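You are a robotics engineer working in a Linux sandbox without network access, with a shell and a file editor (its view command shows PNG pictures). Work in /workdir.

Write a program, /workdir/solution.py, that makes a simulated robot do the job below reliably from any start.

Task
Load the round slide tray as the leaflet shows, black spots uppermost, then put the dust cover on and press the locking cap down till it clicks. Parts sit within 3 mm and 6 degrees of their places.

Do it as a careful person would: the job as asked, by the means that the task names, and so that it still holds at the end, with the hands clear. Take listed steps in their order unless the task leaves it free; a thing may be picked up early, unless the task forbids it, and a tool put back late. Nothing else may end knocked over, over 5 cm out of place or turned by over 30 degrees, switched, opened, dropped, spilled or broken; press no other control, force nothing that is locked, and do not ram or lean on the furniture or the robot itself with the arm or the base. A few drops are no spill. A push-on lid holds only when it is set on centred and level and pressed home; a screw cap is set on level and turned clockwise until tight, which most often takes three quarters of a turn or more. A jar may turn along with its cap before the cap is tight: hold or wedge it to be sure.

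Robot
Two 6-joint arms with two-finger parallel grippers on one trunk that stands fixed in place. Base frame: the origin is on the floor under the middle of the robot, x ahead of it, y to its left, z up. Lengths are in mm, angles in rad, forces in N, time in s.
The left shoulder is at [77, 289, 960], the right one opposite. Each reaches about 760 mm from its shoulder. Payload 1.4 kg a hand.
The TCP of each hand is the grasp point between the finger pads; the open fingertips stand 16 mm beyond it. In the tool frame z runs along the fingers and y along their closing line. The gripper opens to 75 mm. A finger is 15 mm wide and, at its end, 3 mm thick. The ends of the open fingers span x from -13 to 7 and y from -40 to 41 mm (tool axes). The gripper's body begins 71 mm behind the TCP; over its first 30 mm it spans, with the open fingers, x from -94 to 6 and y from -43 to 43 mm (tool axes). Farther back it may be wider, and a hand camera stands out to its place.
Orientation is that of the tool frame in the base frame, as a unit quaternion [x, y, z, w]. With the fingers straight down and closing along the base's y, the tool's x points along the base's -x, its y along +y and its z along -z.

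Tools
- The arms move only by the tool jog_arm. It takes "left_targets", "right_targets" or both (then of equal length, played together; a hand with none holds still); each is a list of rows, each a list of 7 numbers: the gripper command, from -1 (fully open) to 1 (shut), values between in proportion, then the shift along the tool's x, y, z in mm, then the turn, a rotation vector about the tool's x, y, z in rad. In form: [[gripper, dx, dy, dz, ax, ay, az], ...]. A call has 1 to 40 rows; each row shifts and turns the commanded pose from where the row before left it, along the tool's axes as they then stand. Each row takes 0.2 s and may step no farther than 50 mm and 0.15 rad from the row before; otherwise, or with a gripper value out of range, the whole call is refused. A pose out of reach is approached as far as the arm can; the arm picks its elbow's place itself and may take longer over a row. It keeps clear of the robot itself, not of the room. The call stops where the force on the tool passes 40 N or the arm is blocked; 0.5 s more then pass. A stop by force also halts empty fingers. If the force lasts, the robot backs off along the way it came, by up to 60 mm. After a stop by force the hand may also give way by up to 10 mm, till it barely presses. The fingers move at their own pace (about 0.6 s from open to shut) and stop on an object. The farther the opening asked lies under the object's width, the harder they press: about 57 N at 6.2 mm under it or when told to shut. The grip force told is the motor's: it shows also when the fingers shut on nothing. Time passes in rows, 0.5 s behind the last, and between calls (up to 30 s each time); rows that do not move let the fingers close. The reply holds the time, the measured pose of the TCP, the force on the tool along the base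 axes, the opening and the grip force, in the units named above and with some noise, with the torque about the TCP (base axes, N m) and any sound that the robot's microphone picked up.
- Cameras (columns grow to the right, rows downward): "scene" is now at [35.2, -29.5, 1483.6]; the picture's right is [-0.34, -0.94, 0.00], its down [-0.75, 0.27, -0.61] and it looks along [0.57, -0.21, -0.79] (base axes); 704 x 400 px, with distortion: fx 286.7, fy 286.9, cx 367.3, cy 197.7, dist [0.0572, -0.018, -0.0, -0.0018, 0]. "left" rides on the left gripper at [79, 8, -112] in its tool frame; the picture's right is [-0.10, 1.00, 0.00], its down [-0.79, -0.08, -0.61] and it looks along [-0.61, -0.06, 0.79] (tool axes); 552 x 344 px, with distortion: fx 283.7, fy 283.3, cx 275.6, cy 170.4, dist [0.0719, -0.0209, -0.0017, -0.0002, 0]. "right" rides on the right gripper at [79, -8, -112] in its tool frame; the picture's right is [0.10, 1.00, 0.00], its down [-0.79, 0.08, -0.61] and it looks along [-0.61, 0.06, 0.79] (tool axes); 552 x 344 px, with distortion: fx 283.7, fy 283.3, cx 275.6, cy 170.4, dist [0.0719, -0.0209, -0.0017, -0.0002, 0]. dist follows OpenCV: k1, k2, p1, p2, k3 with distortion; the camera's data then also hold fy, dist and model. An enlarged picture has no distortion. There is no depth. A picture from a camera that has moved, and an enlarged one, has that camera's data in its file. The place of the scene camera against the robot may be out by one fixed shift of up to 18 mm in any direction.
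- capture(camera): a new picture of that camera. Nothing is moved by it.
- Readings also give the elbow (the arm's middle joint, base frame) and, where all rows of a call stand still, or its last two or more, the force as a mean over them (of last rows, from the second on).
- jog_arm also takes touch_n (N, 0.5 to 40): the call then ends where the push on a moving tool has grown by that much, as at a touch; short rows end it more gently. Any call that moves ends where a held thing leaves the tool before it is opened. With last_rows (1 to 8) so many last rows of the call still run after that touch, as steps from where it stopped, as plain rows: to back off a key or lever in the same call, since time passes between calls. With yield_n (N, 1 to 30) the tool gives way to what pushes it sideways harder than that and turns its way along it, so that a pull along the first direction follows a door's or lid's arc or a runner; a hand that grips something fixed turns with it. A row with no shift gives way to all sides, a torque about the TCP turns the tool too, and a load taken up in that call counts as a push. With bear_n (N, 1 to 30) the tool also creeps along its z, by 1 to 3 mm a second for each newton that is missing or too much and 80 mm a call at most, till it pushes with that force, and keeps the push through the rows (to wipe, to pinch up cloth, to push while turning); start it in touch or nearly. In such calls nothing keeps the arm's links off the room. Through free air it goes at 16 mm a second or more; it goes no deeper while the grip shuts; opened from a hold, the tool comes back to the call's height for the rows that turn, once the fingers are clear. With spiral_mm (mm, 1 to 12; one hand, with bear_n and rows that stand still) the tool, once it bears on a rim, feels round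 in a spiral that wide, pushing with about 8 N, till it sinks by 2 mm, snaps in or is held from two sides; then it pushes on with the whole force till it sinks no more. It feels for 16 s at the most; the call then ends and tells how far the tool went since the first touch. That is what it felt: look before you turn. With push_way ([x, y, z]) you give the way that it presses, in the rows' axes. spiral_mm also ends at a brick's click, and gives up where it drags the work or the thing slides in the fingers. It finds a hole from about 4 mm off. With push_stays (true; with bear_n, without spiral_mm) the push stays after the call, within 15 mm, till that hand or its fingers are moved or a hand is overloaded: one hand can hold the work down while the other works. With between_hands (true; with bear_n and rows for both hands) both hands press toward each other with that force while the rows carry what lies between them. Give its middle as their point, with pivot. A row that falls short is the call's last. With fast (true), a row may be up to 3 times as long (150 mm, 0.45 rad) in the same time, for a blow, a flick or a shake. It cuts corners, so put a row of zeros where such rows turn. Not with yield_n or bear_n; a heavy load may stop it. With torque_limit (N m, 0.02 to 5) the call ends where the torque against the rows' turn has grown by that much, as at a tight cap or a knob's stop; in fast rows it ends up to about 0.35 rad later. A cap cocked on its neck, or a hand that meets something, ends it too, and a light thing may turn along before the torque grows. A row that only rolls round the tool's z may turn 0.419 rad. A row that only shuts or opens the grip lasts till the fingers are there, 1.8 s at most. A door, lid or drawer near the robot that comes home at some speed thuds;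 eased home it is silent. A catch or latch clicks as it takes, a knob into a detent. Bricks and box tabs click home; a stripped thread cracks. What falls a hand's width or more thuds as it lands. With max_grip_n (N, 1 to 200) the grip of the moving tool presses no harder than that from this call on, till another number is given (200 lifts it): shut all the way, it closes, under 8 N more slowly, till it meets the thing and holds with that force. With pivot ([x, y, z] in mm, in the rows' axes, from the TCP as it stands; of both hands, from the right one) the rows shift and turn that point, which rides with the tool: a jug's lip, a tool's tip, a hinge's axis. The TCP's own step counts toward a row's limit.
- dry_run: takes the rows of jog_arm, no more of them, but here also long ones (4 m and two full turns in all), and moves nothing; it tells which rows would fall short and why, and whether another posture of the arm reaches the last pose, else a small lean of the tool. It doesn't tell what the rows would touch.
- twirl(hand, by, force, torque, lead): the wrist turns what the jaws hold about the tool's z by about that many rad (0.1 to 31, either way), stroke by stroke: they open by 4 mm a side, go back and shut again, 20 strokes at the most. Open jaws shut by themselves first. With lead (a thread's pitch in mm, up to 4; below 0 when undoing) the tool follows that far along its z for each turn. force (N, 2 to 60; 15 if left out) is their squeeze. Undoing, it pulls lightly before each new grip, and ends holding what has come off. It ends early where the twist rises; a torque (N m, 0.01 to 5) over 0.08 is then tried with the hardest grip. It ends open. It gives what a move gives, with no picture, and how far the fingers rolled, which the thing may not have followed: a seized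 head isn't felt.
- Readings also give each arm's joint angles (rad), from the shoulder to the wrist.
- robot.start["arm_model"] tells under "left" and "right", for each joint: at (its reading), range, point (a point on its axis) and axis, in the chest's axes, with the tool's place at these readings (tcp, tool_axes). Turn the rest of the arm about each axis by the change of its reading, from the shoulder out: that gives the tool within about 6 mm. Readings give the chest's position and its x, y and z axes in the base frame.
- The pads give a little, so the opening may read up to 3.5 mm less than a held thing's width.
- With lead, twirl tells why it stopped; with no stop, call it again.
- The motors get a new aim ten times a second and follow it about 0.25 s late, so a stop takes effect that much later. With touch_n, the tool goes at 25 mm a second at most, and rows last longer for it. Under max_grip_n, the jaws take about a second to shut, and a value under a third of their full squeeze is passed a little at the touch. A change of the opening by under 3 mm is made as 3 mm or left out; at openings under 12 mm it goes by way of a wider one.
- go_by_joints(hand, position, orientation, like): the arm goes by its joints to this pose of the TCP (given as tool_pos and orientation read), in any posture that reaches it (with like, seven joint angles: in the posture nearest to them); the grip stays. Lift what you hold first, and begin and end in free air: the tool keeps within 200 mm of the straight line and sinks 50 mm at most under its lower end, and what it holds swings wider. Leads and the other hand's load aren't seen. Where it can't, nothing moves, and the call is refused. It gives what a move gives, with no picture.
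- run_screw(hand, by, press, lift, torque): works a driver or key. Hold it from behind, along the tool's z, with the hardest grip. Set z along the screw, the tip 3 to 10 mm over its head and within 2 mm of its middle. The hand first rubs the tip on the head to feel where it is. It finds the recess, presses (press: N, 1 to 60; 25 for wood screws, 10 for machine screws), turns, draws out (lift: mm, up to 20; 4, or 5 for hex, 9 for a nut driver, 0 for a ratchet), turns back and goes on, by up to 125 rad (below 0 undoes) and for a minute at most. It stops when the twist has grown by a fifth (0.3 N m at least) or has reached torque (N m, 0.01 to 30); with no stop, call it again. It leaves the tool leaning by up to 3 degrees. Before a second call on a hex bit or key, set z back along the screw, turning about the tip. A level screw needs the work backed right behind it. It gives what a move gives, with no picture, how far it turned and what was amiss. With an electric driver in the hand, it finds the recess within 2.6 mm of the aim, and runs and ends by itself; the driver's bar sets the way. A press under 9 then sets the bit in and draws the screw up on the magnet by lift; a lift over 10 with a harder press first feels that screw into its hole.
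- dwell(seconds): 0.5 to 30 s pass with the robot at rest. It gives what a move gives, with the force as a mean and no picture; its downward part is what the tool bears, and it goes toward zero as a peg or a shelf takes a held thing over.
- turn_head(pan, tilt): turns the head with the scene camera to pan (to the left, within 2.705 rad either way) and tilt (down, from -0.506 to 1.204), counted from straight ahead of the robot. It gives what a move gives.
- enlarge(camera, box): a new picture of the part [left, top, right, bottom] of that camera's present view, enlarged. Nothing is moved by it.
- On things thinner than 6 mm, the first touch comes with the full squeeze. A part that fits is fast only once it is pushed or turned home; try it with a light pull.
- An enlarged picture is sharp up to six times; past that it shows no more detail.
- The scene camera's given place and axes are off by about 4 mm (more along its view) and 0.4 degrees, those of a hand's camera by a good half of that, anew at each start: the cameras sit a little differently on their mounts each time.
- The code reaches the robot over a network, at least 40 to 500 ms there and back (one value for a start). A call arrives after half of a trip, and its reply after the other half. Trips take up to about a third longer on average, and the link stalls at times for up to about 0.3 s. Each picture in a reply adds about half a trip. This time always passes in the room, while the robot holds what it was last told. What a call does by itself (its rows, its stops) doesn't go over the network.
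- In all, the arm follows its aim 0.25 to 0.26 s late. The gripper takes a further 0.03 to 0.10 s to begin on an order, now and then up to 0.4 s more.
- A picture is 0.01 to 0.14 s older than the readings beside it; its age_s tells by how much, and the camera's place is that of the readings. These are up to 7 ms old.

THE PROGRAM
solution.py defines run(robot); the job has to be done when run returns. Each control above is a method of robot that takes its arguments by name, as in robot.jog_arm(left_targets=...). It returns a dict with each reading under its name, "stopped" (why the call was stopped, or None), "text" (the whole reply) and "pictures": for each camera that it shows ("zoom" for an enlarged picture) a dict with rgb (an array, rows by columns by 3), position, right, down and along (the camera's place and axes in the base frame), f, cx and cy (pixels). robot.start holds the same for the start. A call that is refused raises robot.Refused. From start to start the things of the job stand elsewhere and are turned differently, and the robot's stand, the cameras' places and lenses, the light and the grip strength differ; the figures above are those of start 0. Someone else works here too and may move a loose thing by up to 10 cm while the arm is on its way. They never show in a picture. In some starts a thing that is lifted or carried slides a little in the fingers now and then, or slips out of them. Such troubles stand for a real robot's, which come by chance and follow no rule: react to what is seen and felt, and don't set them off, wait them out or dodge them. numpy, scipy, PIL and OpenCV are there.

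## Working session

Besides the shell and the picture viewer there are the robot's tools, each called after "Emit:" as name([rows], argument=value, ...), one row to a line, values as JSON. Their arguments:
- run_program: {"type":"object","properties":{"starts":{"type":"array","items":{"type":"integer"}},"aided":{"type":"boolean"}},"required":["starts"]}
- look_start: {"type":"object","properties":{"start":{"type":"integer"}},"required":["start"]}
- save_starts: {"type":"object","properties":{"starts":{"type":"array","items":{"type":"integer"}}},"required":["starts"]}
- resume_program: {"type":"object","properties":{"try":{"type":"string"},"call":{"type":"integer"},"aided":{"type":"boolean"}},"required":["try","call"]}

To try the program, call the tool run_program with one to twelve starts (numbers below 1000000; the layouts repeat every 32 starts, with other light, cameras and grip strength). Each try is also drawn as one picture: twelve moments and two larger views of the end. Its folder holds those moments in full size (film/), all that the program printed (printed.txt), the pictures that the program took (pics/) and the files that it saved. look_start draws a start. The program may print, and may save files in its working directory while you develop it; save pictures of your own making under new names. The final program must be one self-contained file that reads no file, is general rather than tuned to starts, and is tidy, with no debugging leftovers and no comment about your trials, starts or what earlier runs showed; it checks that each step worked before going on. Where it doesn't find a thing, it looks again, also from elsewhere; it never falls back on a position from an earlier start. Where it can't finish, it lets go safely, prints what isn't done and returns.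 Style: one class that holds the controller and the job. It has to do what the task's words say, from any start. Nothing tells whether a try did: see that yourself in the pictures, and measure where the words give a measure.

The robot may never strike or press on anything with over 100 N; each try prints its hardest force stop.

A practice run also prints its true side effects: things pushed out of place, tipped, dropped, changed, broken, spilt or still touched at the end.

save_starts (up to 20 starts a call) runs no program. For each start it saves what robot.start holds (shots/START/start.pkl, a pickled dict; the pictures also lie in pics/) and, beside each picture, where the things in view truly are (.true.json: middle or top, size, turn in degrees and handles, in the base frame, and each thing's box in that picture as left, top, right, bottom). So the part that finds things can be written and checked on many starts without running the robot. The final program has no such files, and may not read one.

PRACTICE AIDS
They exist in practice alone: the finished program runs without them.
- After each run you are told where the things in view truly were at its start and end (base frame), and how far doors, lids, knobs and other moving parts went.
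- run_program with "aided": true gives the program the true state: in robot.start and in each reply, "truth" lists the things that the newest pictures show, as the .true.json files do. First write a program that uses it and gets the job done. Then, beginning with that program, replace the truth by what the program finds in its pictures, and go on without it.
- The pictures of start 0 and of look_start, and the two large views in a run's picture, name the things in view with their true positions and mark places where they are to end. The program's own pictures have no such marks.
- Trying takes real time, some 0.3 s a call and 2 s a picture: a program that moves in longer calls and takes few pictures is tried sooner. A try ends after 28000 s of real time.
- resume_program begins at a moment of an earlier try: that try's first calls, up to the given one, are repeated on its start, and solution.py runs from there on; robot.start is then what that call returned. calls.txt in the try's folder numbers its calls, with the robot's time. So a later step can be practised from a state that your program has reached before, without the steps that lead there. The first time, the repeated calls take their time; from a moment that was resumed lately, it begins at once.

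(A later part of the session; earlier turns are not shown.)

```bash
cd /workdir/dev && cat p5_job.py
```

```text
    def withdraw(self):
        """Get clear after a mishap: a hand without a load opens, and a low hand rises."""
        for hand in HANDS:
            if self.spot(hand)[2] < TABLE + 135:
                if not self.held(hand):
                    self.grip(hand, min(self.now[hand + "_width"] + 10, 75))
                self.move(hand, raised(self.place(hand), 65))

    # ------------------------------------------------------------ holding things

    def close_on(self, hand, thing, grasp, width, within):
        """Go along the fingers to a grasp and shut them; breaks off unless they meet about this width."""
        self.settle(hand, grasp, within, (22, 8), back=-grasp[:3, 2])
        read = self.grip(hand, 0)
        self.trace("gripped", thing, read)
        if not max(width - 5, 0.8) < read < 1.1 * width + 2.5:
            self.astray.add(thing if self.carrier[thing] == "table" else self.carrier[thing])
            raise InterruptedError(f"the {hand} hand missed the {name_of(thing)}")

    def carrying(self, thing, pose):
        """The pose of the tool that brings a held thing to this pose."""
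        return pose @ inverse(self.place(thing)) @ self.place(self.carrier[thing])

    def bring(self, thing, pose, within, gaps, point):
        """Lower a held thing till this point of it is within tolerances of where the pose has it."""
        goal = self.carrying(thing, pose)
        return self.settle(self.carrier[thing], goal, within, gaps, apply(inverse(goal) @ pose, point))

    def watch(self, hand, *things):
        """Measure things with the free hand's camera, as nearly along the working hand's closing line as it can."""
        other, point = OTHER[hand], self.spot(things[-1])
        swing = np.clip(wrap(2 * (heading(self.place(hand)[:3, 1]) - self.bearing(other, point))) / 2, -0.6, 0.6)
        for distance in (400, 470, 540):
            pose = self.viewpoint(other, point, distance, swing, 25 * DEG, self.place(hand))
            if pose is not None:
                if np.linalg.norm(self.spot(other) - pose[:3, 3]) > 45 or hand_gap(self.place(other), self.place(hand)) < 85:
                    self.reach(other, pose)
                self.look(other, *things)
                return
        self.trace("no watcher")

    def lead_in(self, thing, base, target, mouth, point, within):
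        """Carry a held thing over its target pose on a base, and lower it there.

        At the height mouth over the target, this point of the thing is about to enter its slot or
        meet the pin. A thing that has begun to enter is pushed a little harder. One that is held up
        is lifted and aimed again: against the way it slid, or else to and fro along its x.
        """
        hand, shift = self.carrier[thing], np.zeros(2)

        def over(height, shift=(0, 0)):
            return self.place(base) @ target @ frame([*shift, height])

        def miss(height):
            return apply(inverse(over(height)) @ self.place(thing), point) - point

        self.reach(hand, self.carrying(thing, over(mouth + 60)))
        self.check(hand, base, thing)
        for attempt in range(8):
            if attempt % 2 == 0:
                self.bring(thing, over(mouth + 16), (9, 9, 9), (12,), point)
                self.watch(hand, base, thing)
                self.check(hand, base, thing)
            self.bring(thing, over(mouth + 5, shift), (*within, 4.0), (5,), point)
            for depth in (13, 28):
                self.move(hand, self.carrying(thing, over(mouth - depth, shift)), pace=5)
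                self.trace("entered", depth, shift, miss(mouth - 13))
                if not -6 < miss(mouth)[2] < -2.3:
                    break
            if miss(mouth)[2] < -6:
                self.bring(thing, over(-0.5), (3, 3, 1.5 if thing in ORDER else 4), (), point)
                self.check(hand, base)
                self.trace("down", miss(0))
                if np.all(np.abs(miss(0)) < (7, 5, 9)):
                    return
                raise InterruptedError(f"the {name_of(thing)} did not go into its place")
            slid = miss(mouth)[:2] - shift
            shift = np.clip(shift / 2 - 0.4 * slid, -1.5, 1.5)
            if np.linalg.norm(slid) < 2:
                shift[0] = (-1) ** (attempt + 1) * min(1.2 + 0.4 * attempt, 3)
            self.move(hand, self.carrying(thing, over(mouth + 25)))
        raise InterruptedError(f"the {name_of(thing)} is held up over its place")

    def release(self, thing, base, target, width, freedom):
        """Let go of a thing and back off; breaks off the step unless a camera then sees it there."""
        hand = self.carrier[thing]
        self.put(thing, base, self.place(base) @ target, freedom, 0.5)
        self.astray.add(thing)
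        self.grip(hand, width)
        self.move(hand, backed(self.place(hand), 55))
        self.look(hand, base, thing)
        self.watch(hand, base, thing)
        self.trace("released", thing, step_of(inverse(self.place(base) @ target) @ self.place(thing)) * [1, 1, 1, 57, 57, 57])
        if thing in self.astray:
            self.astray.add(base)
            raise InterruptedError(f"the {name_of(thing)} is not seen in its place")

    def put_back(self, hand):
        """Return what a hand holds to where it was taken from."""
        thing = self.held(hand)
        base, target = self.origin[thing]
        if thing in ORDER:
            self.lead_in(thing, base, target, (RIM_TOP if base == "tray" else RACK_TOP) - SLOT_FLOOR, -Z * SLIDE / 2, (1.0, 0.7))
        else:
            self.reach(hand, self.carrying(thing, raised(self.place(base) @ target, 65)))
            self.bring(thing, self.place(base) @ target, (4, 4, 2), (20,), 0 * Z)
        self.put(thing, base, self.place(base) @ target, IN_SLOT if thing in ORDER else ON_TABLE, 0.5)
        self.grip(hand, WIDTHS.get(thing, -13) + 26)
        self.move(hand, backed(self.place(hand), 55))

    def plan_draw(self, hand, thing):
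        """A flat grasp on a far thing, its width there, and a free way toward the arm; None if there is none."""
        spot, bearing = self.spot(thing), self.bearing(hand, self.spot(thing))
        ways = [-length * radial(np.array(bearing + swing * DEG))
                for length in (110, 80, 50) for swing in (0, 15, -15, 30, -30, 45, -45)]
        gap = corners(thing)[-1, 0] + (30 if thing == "cap" else 12)
        ways = [way for way in ways if self.room(spot + np.outer([0.6, 1], way), thing).min() > gap]
        for (tilt, hold, short, bend), swing in itertools.product(FLAT_GRIPS[thing], (0, 15, -15, 30, -30)):
            azimuth = bearing + swing * DEG
            grasp = taking(spot - short * radial(np.array(azimuth)) + Z * hold, azimuth, tilt * DEG)
            if self.reachable(hand, grasp, backed(grasp, 70), bend=bend, low=True):
                for way in ways:
                    if self.reachable(hand, frame(way + 4 * Z) @ grasp, low=True):
                        return grasp, WIDTHS[thing] - short / 2, way
        return None

    def draw_near(self, thing):
        """If a thing on the table lies at the end of the reach, slide it nearer with the hand almost level."""
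        for _ in range(3):
            hand = self.nearest(thing)[0]
            if self.carrier[thing] != "table" or self.distance(hand, thing) < FAR:
                return
            self.park(OTHER[hand])
            self.grip(hand, WIDTHS[thing] + 26)
            self.inspect(hand, thing, 0, 40 * DEG)
            plan = self.plan_draw(hand, thing)
            if plan is None:
                return
            grasp, width, way = plan
            self.trace("drag", hand, thing, math.acos(-grasp[2, 2]) / DEG, width, way)
            self.reach(hand, backed(grasp, 70))
            self.close_on(hand, thing, grasp, width, (6 if thing == "cover" else 2.5, 2, 2))
            self.astray.add(thing)
            self.move(hand, frame(way + 4 * Z) @ grasp, pace=6)
            self.move(hand, frame(way) @ grasp)
            self.grip(hand, WIDTHS[thing] + 26)
            self.move(hand, frame(way + 60 * Z) @ grasp)
            self.find(thing)

    # ------------------------------------------------------------ the tray

    def survey(self):
        """Learn the arms' errors from views of the tray, which must stay put meanwhile, and find all parts."""
        self.forget()
        before = self.find("tray")
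        for hand in HANDS:
            for swing, tilt in ((0, 15), (40, 20), (-40, 30)):
                self.inspect(hand, "tray", swing * DEG, tilt * DEG)
            self.park(hand)
        if np.linalg.norm(self.find("tray") - before) > 8:
            raise InterruptedError("the tray was moved")
        for thing in ("rack", "cover", "cap"):
            self.find(thing)

    def pin_arc(self, hand, stroke, tilt):
        """The poses of a tool that turns the tray by its pin."""
        point = self.spot("tray") + Z * HOLDS["tray"]
        return [taking(point, self.bearing(hand, point) + swing, tilt) for swing in np.linspace(-stroke / 2, stroke / 2, 9)]

    def plan_turn(self, angle):
        """The hand, stroke and tilt for as much of this turn as an arm can make with a well bent elbow."""
        for most, bend in ((1.7, 1.0), (1.1, 1.0), (0.6, 1.0), (0.6, 0.7)):
            for tilt in np.arange(15, 66, 10) * DEG:
                for hand in self.nearest("tray"):
                    poses = self.pin_arc(hand, np.clip(angle, -most, most), tilt)
                    if self.reachable(hand, *poses[::2], backed(poses[0], 80), backed(poses[-1], 60), bend=bend):
                        return hand, np.clip(angle, -most, most), tilt
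        raise RuntimeError("no arm can turn the tray")

    def turn_tray(self, angle):
        """Lift the tray a little by its pin and turn it on its place, by as much of this angle as one stroke allows."""
        hand, stroke, tilt = self.plan_turn(angle)
        self.trace("turn", hand, stroke / DEG, tilt / DEG)
        self.park(OTHER[hand])
        self.grip(hand, 40)
        self.reach(hand, backed(self.pin_arc(hand, stroke, tilt)[0], 80))
        self.check(hand, "tray")
        poses = self.pin_arc(hand, stroke, tilt)
        self.close_on(hand, "tray", poses[0], WIDTHS["tray"], (2, 2, 2.5))
        before, lead = self.place(hand), self.lead[hand]
        last = frame(np.clip(self.home["tray"] - self.spot("tray"), -15, 15)) @ poses[-1]
        self.astray.add("tray")
        self.lead[hand] = lead + np.r_[7 * radial(np.array(self.bearing(hand, before[:3, 3]))) + 15 * Z, 0, 0, 0]
        self.settle(hand, raised(poses[0], 5), (4, 4, 2.5), (), twist=0.1)
        heave = self.lead[hand] - lead
        self.move(hand, *(raised(pose, 5) for pose in poses[1:]), pace=30)
        self.settle(hand, raised(last, 5), (3, 3, 4), (), twist=0.1)
        self.trace("rise", apply(self.place(hand), PINCH) - apply(before, PINCH))
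        self.move(hand, raised(last, -4), pace=6)
        self.lead[hand] = self.lead[hand] - heave
        self.move(hand, last)
        self.trace("rise", apply(self.place(hand), PINCH) - apply(before, PINCH))
        self.put("tray", "table", self.place(hand) @ inverse(before) @ self.place("tray"), ON_TABLE, 0.4)
        self.astray.discard("tray")
        self.grip(hand, 40)
        self.move(hand, backed(self.place(hand), 60))
        self.inspect(hand, "tray", stroke / 2)

    # ------------------------------------------------------------ the slides

    def facings(self, hand, tilt, bend):
        """The swings, from the line of the arm, at which it can set a slide into the tray."""
        tray, swings = self.spot("tray"), []
        for swing in np.arange(-40, 41, 10) * DEG:
            azimuth = self.bearing(hand, tray) + swing
            pose = taking(apply(upright(tray, azimuth + math.pi) @ seat(0), SLIDE_HOLD), azimuth, tilt)
            if self.reachable(hand, pose, raised(pose, 90), bend=bend):
                swings.append(swing)
        return swings

    def slide_grasp(self, hand, colour, tilt):
        """The tool's pose at a standing slide, pointing along it and away from the arm."""
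        pose, bearing = self.place(colour), self.bearing(hand, self.spot(colour))
        return taking(apply(pose, SLIDE_HOLD), bearing + wrap(2 * (heading(pose[:3, 0]) - bearing)) / 2, tilt)

    def turn_for(self, hand, slot, swings):
        """By how much the tray must be turned for this slot to face the hand at one of these swings."""
        swing = wrap(heading((self.place("tray") @ seat(slot))[:3, 0]) - self.bearing(hand, self.spot("tray")))
        return 0.0 if np.abs(np.array(swings) - swing).min() < 0.09 else wrap(swings[-1 - (len(swings) > 2)] - swing)

    def plan_slide(self, slot):
        """The hand and tilt that best suit a slot's slide, and by how much the tray must first be turned."""
        colour, ways = ORDER[slot], []
        for bend, least, steepest in ((0.8, 4, 55), (0.55, 3, 60), (0.45, 1, 65)):
            for hand in HANDS:
                for tilt in np.arange(10, steepest + 1, 5) * DEG:
                    grasp = self.slide_grasp(hand, colour, tilt)
                    if self.reachable(hand, grasp, backed(grasp, 55), raised(grasp, 70), bend=bend):
                        swings = self.facings(hand, tilt, bend)
                        if len(swings) >= least:
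                            angle = self.turn_for(hand, slot, swings)
                            askew = abs(wrap(heading(grasp[:3, 2]) - self.bearing(hand, grasp[:3, 3])))
                            cost = abs(tilt - 25 * DEG) + 0.3 * askew - 0.04 * len(swings) + 0.15 * bool(angle)
                            ways.append((cost, hand, tilt, angle))
            if ways:
                return min(ways)[1:]
        raise RuntimeError(f"no arm can take the {colour} slide to the tray")

    def pick_slide(self, hand, colour, tilt):
        """Pinch a standing slide near its top and lift it out."""
        base = self.carrier[colour]
        self.park(OTHER[hand])
        self.grip(hand, 24 if base == "rack" else 14)
        self.reach(hand, backed(self.slide_grasp(hand, colour, tilt), 55))
        self.check(hand, base, colour)
        grasp = self.slide_grasp(hand, colour, tilt)
        self.close_on(hand, colour, grasp, SLIDE_THICK, (2.0, 1.0, 2.0))
        self.check(hand, base)
        tool = self.place(hand)
        local = inverse(tool) @ self.place(colour)
        if np.linalg.norm(apply(local, SLIDE_HOLD) - PINCH) > 9:
            raise InterruptedError(f"the {hand} hand is not where the {colour} slide is")
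        up = unit(local[:3, 2] * [1, 0, 1])
        self.origin[colour] = base, inverse(self.place(base)) @ self.place(colour)
        self.put(colour, hand, tool @ frame(local[:3, 3] * [1, 0, 1], np.c_[np.cross(Y, up), Y, up]), IN_PINCH, 0.3, SLIDE_HOLD)
        self.racked = {index: other for index, other in self.racked.items() if other != colour}
        self.loaded = [slot for slot in self.loaded if ORDER[slot] != colour]
        self.move(hand, raised(grasp, 25), raised(grasp, 70))

    def insert_slide(self, slot):
        """Lower the held slide into its slot, a little toward the outer wall; put it back if the slot faces away."""
        colour = ORDER[slot]
        hand, goal = self.carrier[colour], self.carrying(colour, self.place("tray") @ seat(slot))
        swing = wrap(heading(goal[:3, 1]) - math.pi / 2 - self.bearing(hand, self.spot("tray")))
        if abs(swing) > 55 * DEG or not all(self.in_range(hand, raised(goal, rise), 0.03, 0.35) for rise in (0, 90)):
            return self.put_back(hand)
        self.lead_in(colour, "tray", seat(slot) @ frame(-0.4 * X), RIM_TOP - SLOT_FLOOR, -Z * SLIDE / 2, (1.0, 0.7))
        self.loaded.append(slot)
        self.release(colour, "tray", seat(slot), 13, IN_SLOT)

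    def seated(self, slot):
        if slot not in self.loaded:
            return False
        miss = inverse(self.place("tray") @ seat(slot)) @ self.place(ORDER[slot])
        return np.linalg.norm(miss[:3, 3]) < 2.5 and miss[2, 2] > math.cos(5 * DEG)

    def load(self, slot):
        """Do what this slot's slide needs next, until it is seen to sit in it."""
        colour = ORDER[slot]
        for _ in range(12):
            if self.seated(slot):
                return
            if self.carrier[colour] in HANDS:
                self.insert_slide(slot)
                continue
            self.draw_near("tray")
            hand, tilt, angle = self.plan_slide(slot)
            self.trace("plan", colour, hand, tilt / DEG, angle / DEG)
            if angle:
                self.turn_tray(angle)
            else:
                self.pick_slide(hand, colour, tilt)
        raise RuntimeError(f"the {colour} slide could not be seated")

    # ------------------------------------------------------------ the cover and the cap

    def round_grasp(self, hand, thing, spot, tilt, bend, opening=0.0):
        """The least swung pose at which the tool can hold a round thing that stands at this spot, or None."""
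        point = spot + Z * HOLDS[thing]
        for swing in sorted(np.arange(-90, 91, 15) * DEG, key=abs):
            pose = taking(point, self.bearing(hand, point) + swing, tilt)
            fingers = apply(pose, [(x, side * (opening / 2 + 6), 8) for x in (0, -20) for side in (1, -1)])
            if (not opening or self.room(fingers, thing).min() > 10) and self.reachable(
                    hand, pose, backed(pose, 50), raised(pose, 70), bend=bend):
                return pose
        return None

    def plan_round(self, thing):
        """The hand and tilt that best suit taking a round thing to the pin, or None."""
        for bend in (0.8, 0.55):
            for tilt in sorted(np.arange(-45, 56, 5) * DEG, key=lambda tilt: abs(tilt - 16 * DEG)):
                for hand in self.nearest(thing):
                    if max(self.distance(hand, thing), self.distance(hand, "tray")) < 760 and all(
                            self.round_grasp(hand, thing, spot, tilt, bend, opening) is not None for spot, opening in
                            ((self.spot(thing), WIDTHS[thing] + 20), (self.spot("tray") + Z * ON_TRAY[thing], 0))):
                        return hand, tilt
        return None

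    def way_out(self, thing, spot, gap):
        """The shortest level way that takes a round thing this far from the robot's plate, over free ground if it can."""
        ways, radius = np.vstack([length * COMPASS for length in range(0, 200, 10)]), corners(thing)[-1, 0]
        ways = ways[np.linalg.norm(from_plate(spot + ways)[:, :2], axis=1) > gap]
        free = np.minimum(self.room(spot + ways, thing) - 5, (self.ground - (spot + ways) @ COMPASS.T).min(1))
        return ways[np.argmin(np.linalg.norm(ways, axis=1) + 3 * np.maximum(radius - free, 0) * ways.any(1))]

    def draw_out(self):
        """While the cover's knob is too near the robot's plate, slide the cover out with the fingertips on its top."""
        for _ in range(4):
            hand, spot = self.nearest("cover")[0], self.spot("cover")
            if self.carrier["cover"] != "table" or np.linalg.norm(from_plate(spot)[:2]) > 42:
                return
            way = self.way_out("cover", spot, 58)
            poses = (self.round_grasp(hand, "cover", spot + 75 * side, 0.0, 0.55) for side in COMPASS[np.argsort(-COMPASS @ way)])
            pose = next((pose for pose in poses if pose is not None), None)
            if pose is None:
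                return
            self.trace("draw out", hand, way)
            self.park(OTHER[hand])
            self.grip(hand, 0)
            self.reach(hand, raised(pose, 50))
            self.check(hand, "cover")
            self.settle(hand, pose, (3, 3, 2), (12,))
            self.astray.add("cover")
            self.move(hand, raised(pose, -11), frame(way + 20 * unit(way)) @ raised(pose, -11), pace=6)
            self.move(hand, raised(self.place(hand), 70))
            self.find("cover")

    def pick_round(self, hand, thing, tilt):
        """Grip the cover by its knob or the cap by its sides, and lift it clear of the robot."""
        hold, width = HOLDS[thing], WIDTHS[thing]
        self.park(OTHER[hand])
        self.grip(hand, width + 20)
        azimuth = heading(self.round_grasp(hand, thing, self.spot(thing), tilt, 0.55, width + 20)[:3, 1]) - math.pi / 2
        self.inspect(hand, thing, wrap(azimuth - self.bearing(hand, self.spot(thing))), tilt, 230)
        grasp = taking(self.spot(thing) + Z * hold, azimuth, tilt)
        if not self.reachable(hand, grasp, slack=0.05, bend=0.45):
            raise InterruptedError(f"the {thing} must be taken in another way")
        self.reach(hand, backed(grasp, 50))
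        self.check(hand, thing)
        grasp = taking(self.spot(thing) + Z * hold, azimuth, tilt)
        self.close_on(hand, thing, grasp, width, (1.5, 1.5, 1.5))
        pose = self.place(thing)
        pose = pose @ upright(0 * Z, azimuth - heading(pose[:3, 0]))
        self.origin[thing] = self.carrier[thing], inverse(self.place(self.carrier[thing])) @ pose
        aside = apply(inverse(self.place(hand)), apply(pose, Z * hold))[1]
        self.put(thing, hand, frame(-aside * self.place(hand)[:3, 1]) @ pose, IN_GRIP, 0.4, Z * hold)
        way = self.way_out(thing, pose[:3, 3], corners(thing)[-1, 0] + 15)
        if way.any():
            self.settle(hand, raised(grasp, 25), (5, 5, 3), (), twist=0.1)
            self.move(hand, frame(way) @ raised(grasp, 25), pace=8)
        self.move(hand, frame(way) @ raised(grasp, 65))

    def set_on_pin(self, thing, mouth):
        """Take the cover or the cap, unless it is in a hand already, and lower it over the pin; gives its target."""
        if self.carrier[thing] not in HANDS:
            self.draw_near("tray")
            self.draw_near(thing)
            plan = self.plan_round(thing)
            if not plan:
                raise RuntimeError(f"no arm can take the {thing} to the tray")
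            self.trace("plan", thing, plan[0], plan[1] / DEG)
            self.pick_round(plan[0], thing, plan[1])
        hand, spot = self.carrier[thing], self.spot("tray") + Z * ON_TRAY[thing]
        tool = self.place(hand)
        tilt = math.atan2(-tool[2, 0], -tool[2, 2])
        goal = self.round_grasp(hand, thing, spot, tilt, 0.4)
        if goal is None:
            self.put_back(hand)
            raise InterruptedError(f"the {hand} arm can't take the {thing} to the tray")
        yaw = heading(self.place(thing)[:3, 0]) + heading(goal[:3, 1]) - heading(tool[:3, 1])
        target = inverse(self.place("tray")) @ upright(spot, yaw)
        self.lead_in(thing, "tray", target, mouth - ON_TRAY[thing], Z * 10, (1.0, 1.0))
        return target

    def on_tray(self, thing):
        """Whether the cover or the cap is seen to sit level, centred and right down on the tray."""
        if self.carrier.get(thing) != "tray":
            return False
        pose = inverse(self.place("tray")) @ self.place(thing)
        return np.linalg.norm(pose[:3, 3] - Z * ON_TRAY[thing]) < 4.5 and pose[2, 2] > math.cos(4 * DEG)

    def fit_cover(self):
        if not self.on_tray("cover"):
            self.draw_out()
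            self.release("cover", "tray", self.set_on_pin("cover", PIN_TOP - 16), 66, ON_PIN)
        if not self.on_tray("cover"):
            raise InterruptedError("the cover does not sit right")

    def lock_cap(self):
        """Set the cap on the pin and press it ever harder, until it clicks."""
        if self.clicked and self.carrier["cap"] == "tray":
            return
        self.clicked = False
        target = self.set_on_pin("cap", PIN_TOP)
        hand = self.carrier["cap"]
        for depth in range(12, 100, 12):
            if self.clicked or self.now[hand + "_wrist_force"][2] > 30:
                break
            self.move(hand, self.carrying("cap", raised(self.place("tray") @ target, -depth)))
            self.trace("press", depth, self.now[hand + "_wrist_force"], self.spot("cap") - apply(self.place("tray"), target[:3, 3]))
        self.move(hand, self.carrying("cap", raised(self.place("tray") @ target, 1)))
        if not self.clicked:
            raise InterruptedError("the cap did not click")
        self.release("cap", "tray", target, 52, ON_PIN)

    # ------------------------------------------------------------ the job

    def persist(self, step, *details):
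        """Do a step; after a mishap get clear, find what has gone astray and go on from there."""
        for attempt in range(8):
            try:
                if attempt:
                    self.withdraw()
                for thing in [thing for thing in THINGS if thing in self.astray and step != self.survey]:
                    self.find(thing)
                return step(*details)
            except InterruptedError as mishap:
                self.trace("MISHAP", mishap)
                print(f"Mishap: {mishap}.")
        raise RuntimeError("too many mishaps")

    def let_go(self):
        """Leave off safely: put back what is held, as far as that works, and take the hands away."""
        for hand in HANDS:
            try:
                if self.held(hand):
                    self.persist(self.put_back, hand)
                self.withdraw()
                self.park(hand)
            except (RuntimeError, InterruptedError, self.robot.Refused) as trouble:
                print(f"The {hand} hand could not get clear: {trouble}.")

    def undone(self):
        steps = [f"loading the {colour} slide" for slot, colour in enumerate(ORDER) if not self.seated(slot)]
        steps += [] if self.on_tray("cover") else ["putting the cover on"]
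        return steps + ([] if self.clicked and self.on_tray("cap") else ["locking the cap"])

    def work(self):
        try:
            self.persist(self.survey)
            for slot in range(len(ORDER)):
                self.persist(self.load, slot)
            self.persist(self.fit_cover)
            self.persist(self.lock_cap)
        except (RuntimeError, self.robot.Refused) as trouble:
            self.trace("MISHAP", "GAVE UP", trouble)
            print(f"Gave up: {trouble}.")
        self.let_go()
        undone = self.undone()
        print("Not done: " + ", ".join(undone) + "." if undone else "The tray is loaded, covered and locked.")


def run(robot):
    SlideTrayJob(robot).work()
```

```bash
cd /workdir/dev && cat p2_models.py p3_arm.py
```

```text
# ---------------------------------------------------------------- slides, rack, cover and cap

def slide_edges(eye, colour):
    """The outline of a slide, which is thin along its y, less what lies close behind its film."""
    half, axes, parts = SLIDE_HALF, np.eye(3), []
    for along in range(3):
        first, second = (along + 1) % 3, (along + 2) % 3
        line = np.outer([-0.6, 0, 0.6] if along == 1 else np.arange(-22.5, 23, 3), axes[along])
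        for one, other in ((1, 1), (1, -1), (-1, 1), (-1, -1)):
            shown = one * eye[first] > half[first], other * eye[second] > half[second]
            if shown[0] != shown[1]:
                corner = one * half[first] * axes[first] + other * half[second] * axes[second]
                inward = -other * axes[second] if shown[0] else -one * axes[first]
                parts.append(edge_set(line + corner, axes[along], inward, colour))
    edges = np.vstack(parts)
    return edges[~behind_box(edges[:, :3], eye, FILM_HALF)]


def moved(pose, edges):
    return np.c_[apply(pose, edges[:, :3]), edges[:, 3:6] @ pose[:3, :3].T, edges[:, 6:9] @ pose[:3, :3].T, edges[:, 9]]


def berth(index):
    """Where a slide stands in the rack's frame, whose y runs along the row."""
    return frame([0, (index - 3.5) * RACK_PITCH, RACK_FLOOR + SLIDE / 2])


def rack_edges(eye, racked):
    """The rack's slots and the slides in it; racked gives the tint for each slot that has one."""
    near = math.copysign(RACK_HALF, eye[0])
    parts = []
    for index in range(8):
        for side in (1, -1):
            y = berth(index)[1, 3] + side * RACK_GAP / 2
            tops = [-30.0, 30.0] if index in racked else np.arange(-30, 31, 7.5)
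            parts.append(edge_set([(x, y, RACK_TOP) for x in tops], X, side * Y))
            if abs(eye[0]) > RACK_HALF + 0.25 * eye[2]:
                parts.append(edge_set([(near, y, z) for z in (10, 14, 18)], Z, side * Y))
    for index, tint in racked.items():
        edges = moved(berth(index), slide_edges(eye - berth(index)[:3, 3], tint))
        parts.append(edges[edges[:, 2] > RACK_TOP + 2][::2])
    edges = np.vstack(parts)
    for index in racked:
        own = np.abs(edges[:, 1] - berth(index)[1, 3]) < SLIDE_THICK / 2 + 0.1
        edges = edges[own | ~behind_slide(edges[:, :3], eye, berth(index), 1.0)]
    return edges


def drum_edges(eye, radius, bottom, top, count, tint):
    """The outline of an upright drum of this tint."""
    heights = np.linspace(bottom, top, 6)[1:-1]
    far, near = (top, bottom) if eye[2] > top else (bottom, top)
    return np.vstack([ring_edges(eye, radius, far, (-1, -0.15), count, -1, tint),
                      ring_edges(eye, radius, near, (0.15, 1), count, -1, tint),
                      post_sides(eye, radius, heights, -1, tint)])


def cover_edges(eye):
    return drum_edges(eye, COVER_R, 0, COVER_TOP, 96, "clear")


def cap_edges(eye):
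    return drum_edges(eye, CAP_R, 0.4, CAP_TOP - 0.6, 48, "red")


def corners(thing):
    """The corners of a box round a thing, in its frame."""
    x, y, low, high = {"tray": (TRAY_R, TRAY_R, 0, HUB_TOP), "rack": (RACK_HALF, 142, 0, RACK_FLOOR + SLIDE),
                       "cover": (COVER_R, COVER_R, 0, COVER_TOP), "cap": (CAP_R, CAP_R, 0, CAP_TOP)
                       }.get(thing, (SLIDE / 2, SLIDE_THICK / 2, -SLIDE / 2, SLIDE / 2))
    return np.array([(a, b, c) for a in (-x, x) for b in (-y, y) for c in (low, high)])


def distance_to(thing, points):
    """How far these points of its frame are from the box or the drum round a thing."""
    if thing in ("tray", "cover", "cap"):
        points = np.c_[np.linalg.norm(points[:, :2], axis=1), 0 * points[:, 1], points[:, 2]]
    return np.linalg.norm(np.maximum(np.abs(points) - corners(thing).max(0), 0), axis=1)


# ---------------------------------------------------------------- searching the table

def ring(radius, height, count=16):
    return radial(np.arange(count) * math.tau / count) * radius + Z * height


def pattern(thing, racked=()):
    """What a thing on the table looks like from afar: (layer, points, weight), and the turns to try."""
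    if thing == "tray":
        return [("bright", ring(84, RIM_TOP), -1.5), ("bright", ring(22, TRAY_TOP, 8), -0.7),
                ("wood", ring(60, TRAY_TOP), -1), ("wood", ring(120, 0), 1), ("bright", ring(60, TRAY_TOP), 0.7)], [0]
    if thing == "covered tray":
        return [("wood", np.vstack([ring(70, 45), ring(35, 45, 8)]), -1.5), ("wood", ring(130, 30), 1),
                ("bright", ring(84, 10), -1), ("clear", ring(60, 60), 1)], [0]
    if thing == "cover":
        return [("clear", np.vstack([ring(45, COVER_TOP, 8), ring(80, COVER_TOP)]), 1), ("wood", ring(112, 0), 1),
                ("wood", ring(80, COVER_TOP), -0.5), ("clear", ring(112, 0), -1)], [0]
    if thing == "cap":
        return [("red", ring(6, CAP_TOP - 4, 6), 1.5), ("wood", ring(32, 0, 12), 1), ("red", ring(32, 0, 12), -1)], [0]
    if thing != "rack":
        return [(thing, ring(22, SLIDE_THICK), 2), (thing, ring(45, 0), -2), ("wood", ring(45, 0), 0.3)], [0]
    around = [(x, y, 0) for x in (-62, 62) for y in np.linspace(-140, 140, 6)]
    around += [(x, y, 0) for x in (-20, 20) for y in (-158, 158)]
    slots = [(x, (i - 3.5) * RACK_PITCH, RACK_TOP) for i in range(8) for x in (-28, 0, 28)]
    blocks = [(x, (i - 3) * RACK_PITCH, RACK_TOP) for i in range(7) for x in (-28, 28)]
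    parts = [("wood", around, 3), ("bright", slots, -2), ("bright", blocks, 1), ("wood", blocks, 1)]
    parts += [(tint, apply(berth(i), [(x, 0, 22) for x in (-18, 0, 18)]), 0.2) for i, tint in racked.items()]
    return parts, np.arange(-90, 90 if "any" in racked.values() else 270, 3) * DEG


def search(view, parts, yaws, centre, half, count, cell=3.0):
    """The poses, best first, at which a pattern matches within a square on the table."""
    edge = int(160 / cell)
    steps = (np.arange(2 * (int(half / cell) + edge) + 1) - int(half / cell) - edge) * cell
    grid = np.stack(np.meshgrid(centre[0] + steps, centre[1] + steps, [centre[2]], indexing="ij"), -1)[:, :, 0]
    size, maps = len(steps) - 2 * edge, {}
    for name, points, _ in parts:
        for height in {round(point[2]) for point in points}:
            if (name, height) not in maps:
                image = np.minimum(layer(view, name), 1.0)
                maps[name, height] = cv2.GaussianBlur(sample(image, project(view, grid + Z * height)), (0, 0), 0.7)
    best, best_yaw = np.full((size, size), -9, np.float32), np.zeros((size, size))
    for yaw in yaws:
        score = np.zeros((size, size), np.float32)
        for name, points, weight in parts:
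            for point in apply(upright(0 * Z, yaw), points):
                row, column = np.rint(point[:2] / cell).astype(int) + edge
                score += weight / len(points) * maps[name, round(point[2])][row:row + size, column:column + size]
        best_yaw[score > best] = yaw
        best = np.maximum(best, score)
    grid = grid[edge:-edge, edge:-edge]
    tops = (best >= cv2.dilate(best, np.ones((13, 13)))) & (sample(np.ones_like(view.clear), project(view, grid)) > 0)
    return [upright(grid[tops][i], best_yaw[tops][i]) for i in np.argsort(-best[tops])[:count]]


def tinted(view, tint, points):
    """How much of a tint the picture shows at those of these points that are in sight."""
    seen = in_sight(view, points)
    return sample(layer(view, tint), project(view, points))[seen].mean() if seen.any() else 0.0


def slide_shows(view, pose, colour):
    """How much of its colour a slide with this pose shows along its top."""
    return tinted(view, colour, apply(pose, [(x, 0, SLIDE / 2 - 0.7) for x in np.linspace(-20, 20, 9)]))


def tray_steps(view, pose, loaded):
    """By how many slots this pose of the tray must be turned to suit the red mark and the slides, if seen from above."""
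    if unit(view.pose[:3, 3] - apply(pose, Z * TRAY_TOP))[2] < 0.5:
        return 0
    mark = np.vstack([radial(np.array([0.3, 0.5, 0.7]) * PITCH) * r for r in (48, 56, 64)]) + Z * TRAY_TOP
    scores = []
    for steps in range(12):
        trial = pose @ upright(0 * Z, steps * PITCH)
        eye, points = apply(inverse(trial), view.pose[:3, 3]), mark
        for slot in loaded:
            points = points[~behind_slide(points, eye, seat(slot))]
        scores.append(tinted(view, "red", apply(trial, points)) * len(points) / 4.5 + 0.7 * (steps == 0)
                      + sum(slide_shows(view, trial @ seat(slot), ORDER[slot]) for slot in loaded))
    return int(np.argmax(scores))


# ---------------------------------------------------------------- the arms

JOINTS = [0, 1, 3, 4, 5, 6]

# The point of the tool that takes hold.
PINCH = np.array([0.0, 0.0, 11.0])
# Balls (x, y, z, radius) that enclose a hand with its camera and wrist, in the tool frame.
HAND_BALLS = np.array([(-3, 0, 0, 14), (-25, 0, -35, 32), (-44, 0, -85, 56), (-44, 0, -140, 45), (-44, 0, -190, 50),
                       (-44, 0, -240, 50), (35, 0, -120, 22), (79, 0, -112, 20)], float)
# Points all over an open gripper and its camera.
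HAND_SKIN = np.unique(np.vstack(
    [(piece[:, None] + piece).reshape(-1, 3) / 2 for piece in hand_pieces(56)]
    + [HAND_BALLS[-1, :3] + 20 * unit(np.array(way)) for way in itertools.product((-1, 0, 1), repeat=3) if any(way)]), axis=0)
# The middle and the half sizes of the plate that the arms stand on.
PLATE, PLATE_HALF = np.array([0, 0, 823.0]), np.array([162, 440, 30.0])


def make_arm(start, hand):
    model = start["arm_model"][hand]
    chest = frame(start["chest position"], square(np.array(start["chest axes"]).T))
    return SimpleNamespace(
        at=np.array(model["at"])[JOINTS], limits=np.array(model["range"])[JOINTS],
        points=apply(chest, np.array(model["point"])[JOINTS]),
        axes=unit(np.array(model["axis"])[JOINTS]) @ chest[:3, :3].T,
        tool=chest @ frame(model["tcp"], square(np.array(model["tool_axes"]).T)))


def forward(arm, joints):
    """The tool's pose, and how it shifts and turns with each joint."""
    pose, points, axes = np.eye(4), np.zeros((6, 3)), np.zeros((6, 3))
    for i, (point, axis) in enumerate(zip(arm.points, arm.axes)):
        points[i], axes[i] = apply(pose, point), pose[:3, :3] @ axis
        rotation = turn(axis * (joints[i] - arm.at[i]))
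        pose = pose @ frame(point - rotation @ point, rotation)
    pose = pose @ arm.tool
    return pose, np.vstack([np.cross(axes, pose[:3, 3] - points).T, axes.T])


def solve_joints(arm, pose, guess=None):
    """Joint angles for a pose of the tool, with the elbow up; None if it is out of reach."""
    if guess is None:
        guess = [heading(pose[:3, 3] - arm.points[0]) * arm.axes[0, 2], 0.8, 1.2, 0.7, 1.57, 0.0]
    joints, scale = np.array(guess, float), np.array([1.0] * 3 + [200.0] * 3)
    for _ in range(30):
        now, slope = forward(arm, joints)
        miss = np.r_[pose[:3, 3] - now[:3, 3], turn_of(pose[:3, :3] @ now[:3, :3].T)] * scale
        if np.linalg.norm(miss) < 0.05:
            return joints
        slope = slope * scale[:, None]
        step = np.linalg.solve(slope.T @ slope + 20 * np.eye(6), slope.T @ miss)
        joints = joints + step * min(1, 0.5 / np.abs(step).max())
        joints[2] = max(joints[2], 0.28)
    return None


def hand_gap(first, second):
    """The free space between two hands with these poses."""
    gaps = np.linalg.norm(apply(first, HAND_BALLS[:, :3])[:, None] - apply(second, HAND_BALLS[:, :3]), axis=2)
    return (gaps - HAND_BALLS[:, 3:] - HAND_BALLS[:, 3]).min()


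def from_plate(points):
    """The shortest ways from the robot's plate to these points."""
    return points - np.clip(points, PLATE - PLATE_HALF, PLATE + PLATE_HALF)


def taking(point, azimuth, tilt):
    """The pose of a tool that takes hold at this point."""
    return frame(point, pointing(azimuth, tilt)) @ frame(-PINCH)


def eased(count):
    """Shares of a way, in so many steps, with a soft start and end."""
    even = np.arange(1, count + 1) / count
    return even if count < 3 else 0.35 * even + 0.65 * (1 - np.cos(math.pi * even)) / 2


def apart(first, last, lever=250):
    """How far two poses are apart, with a turn counted by its way at the end of a lever."""
    step = step_of(inverse(first) @ last)
    return max(np.linalg.norm(step[:3]), lever * np.linalg.norm(step[3:]))


def between(first, last, share):
    step = step_of(inverse(first) @ last)
    return first @ nudge(step * share)
```

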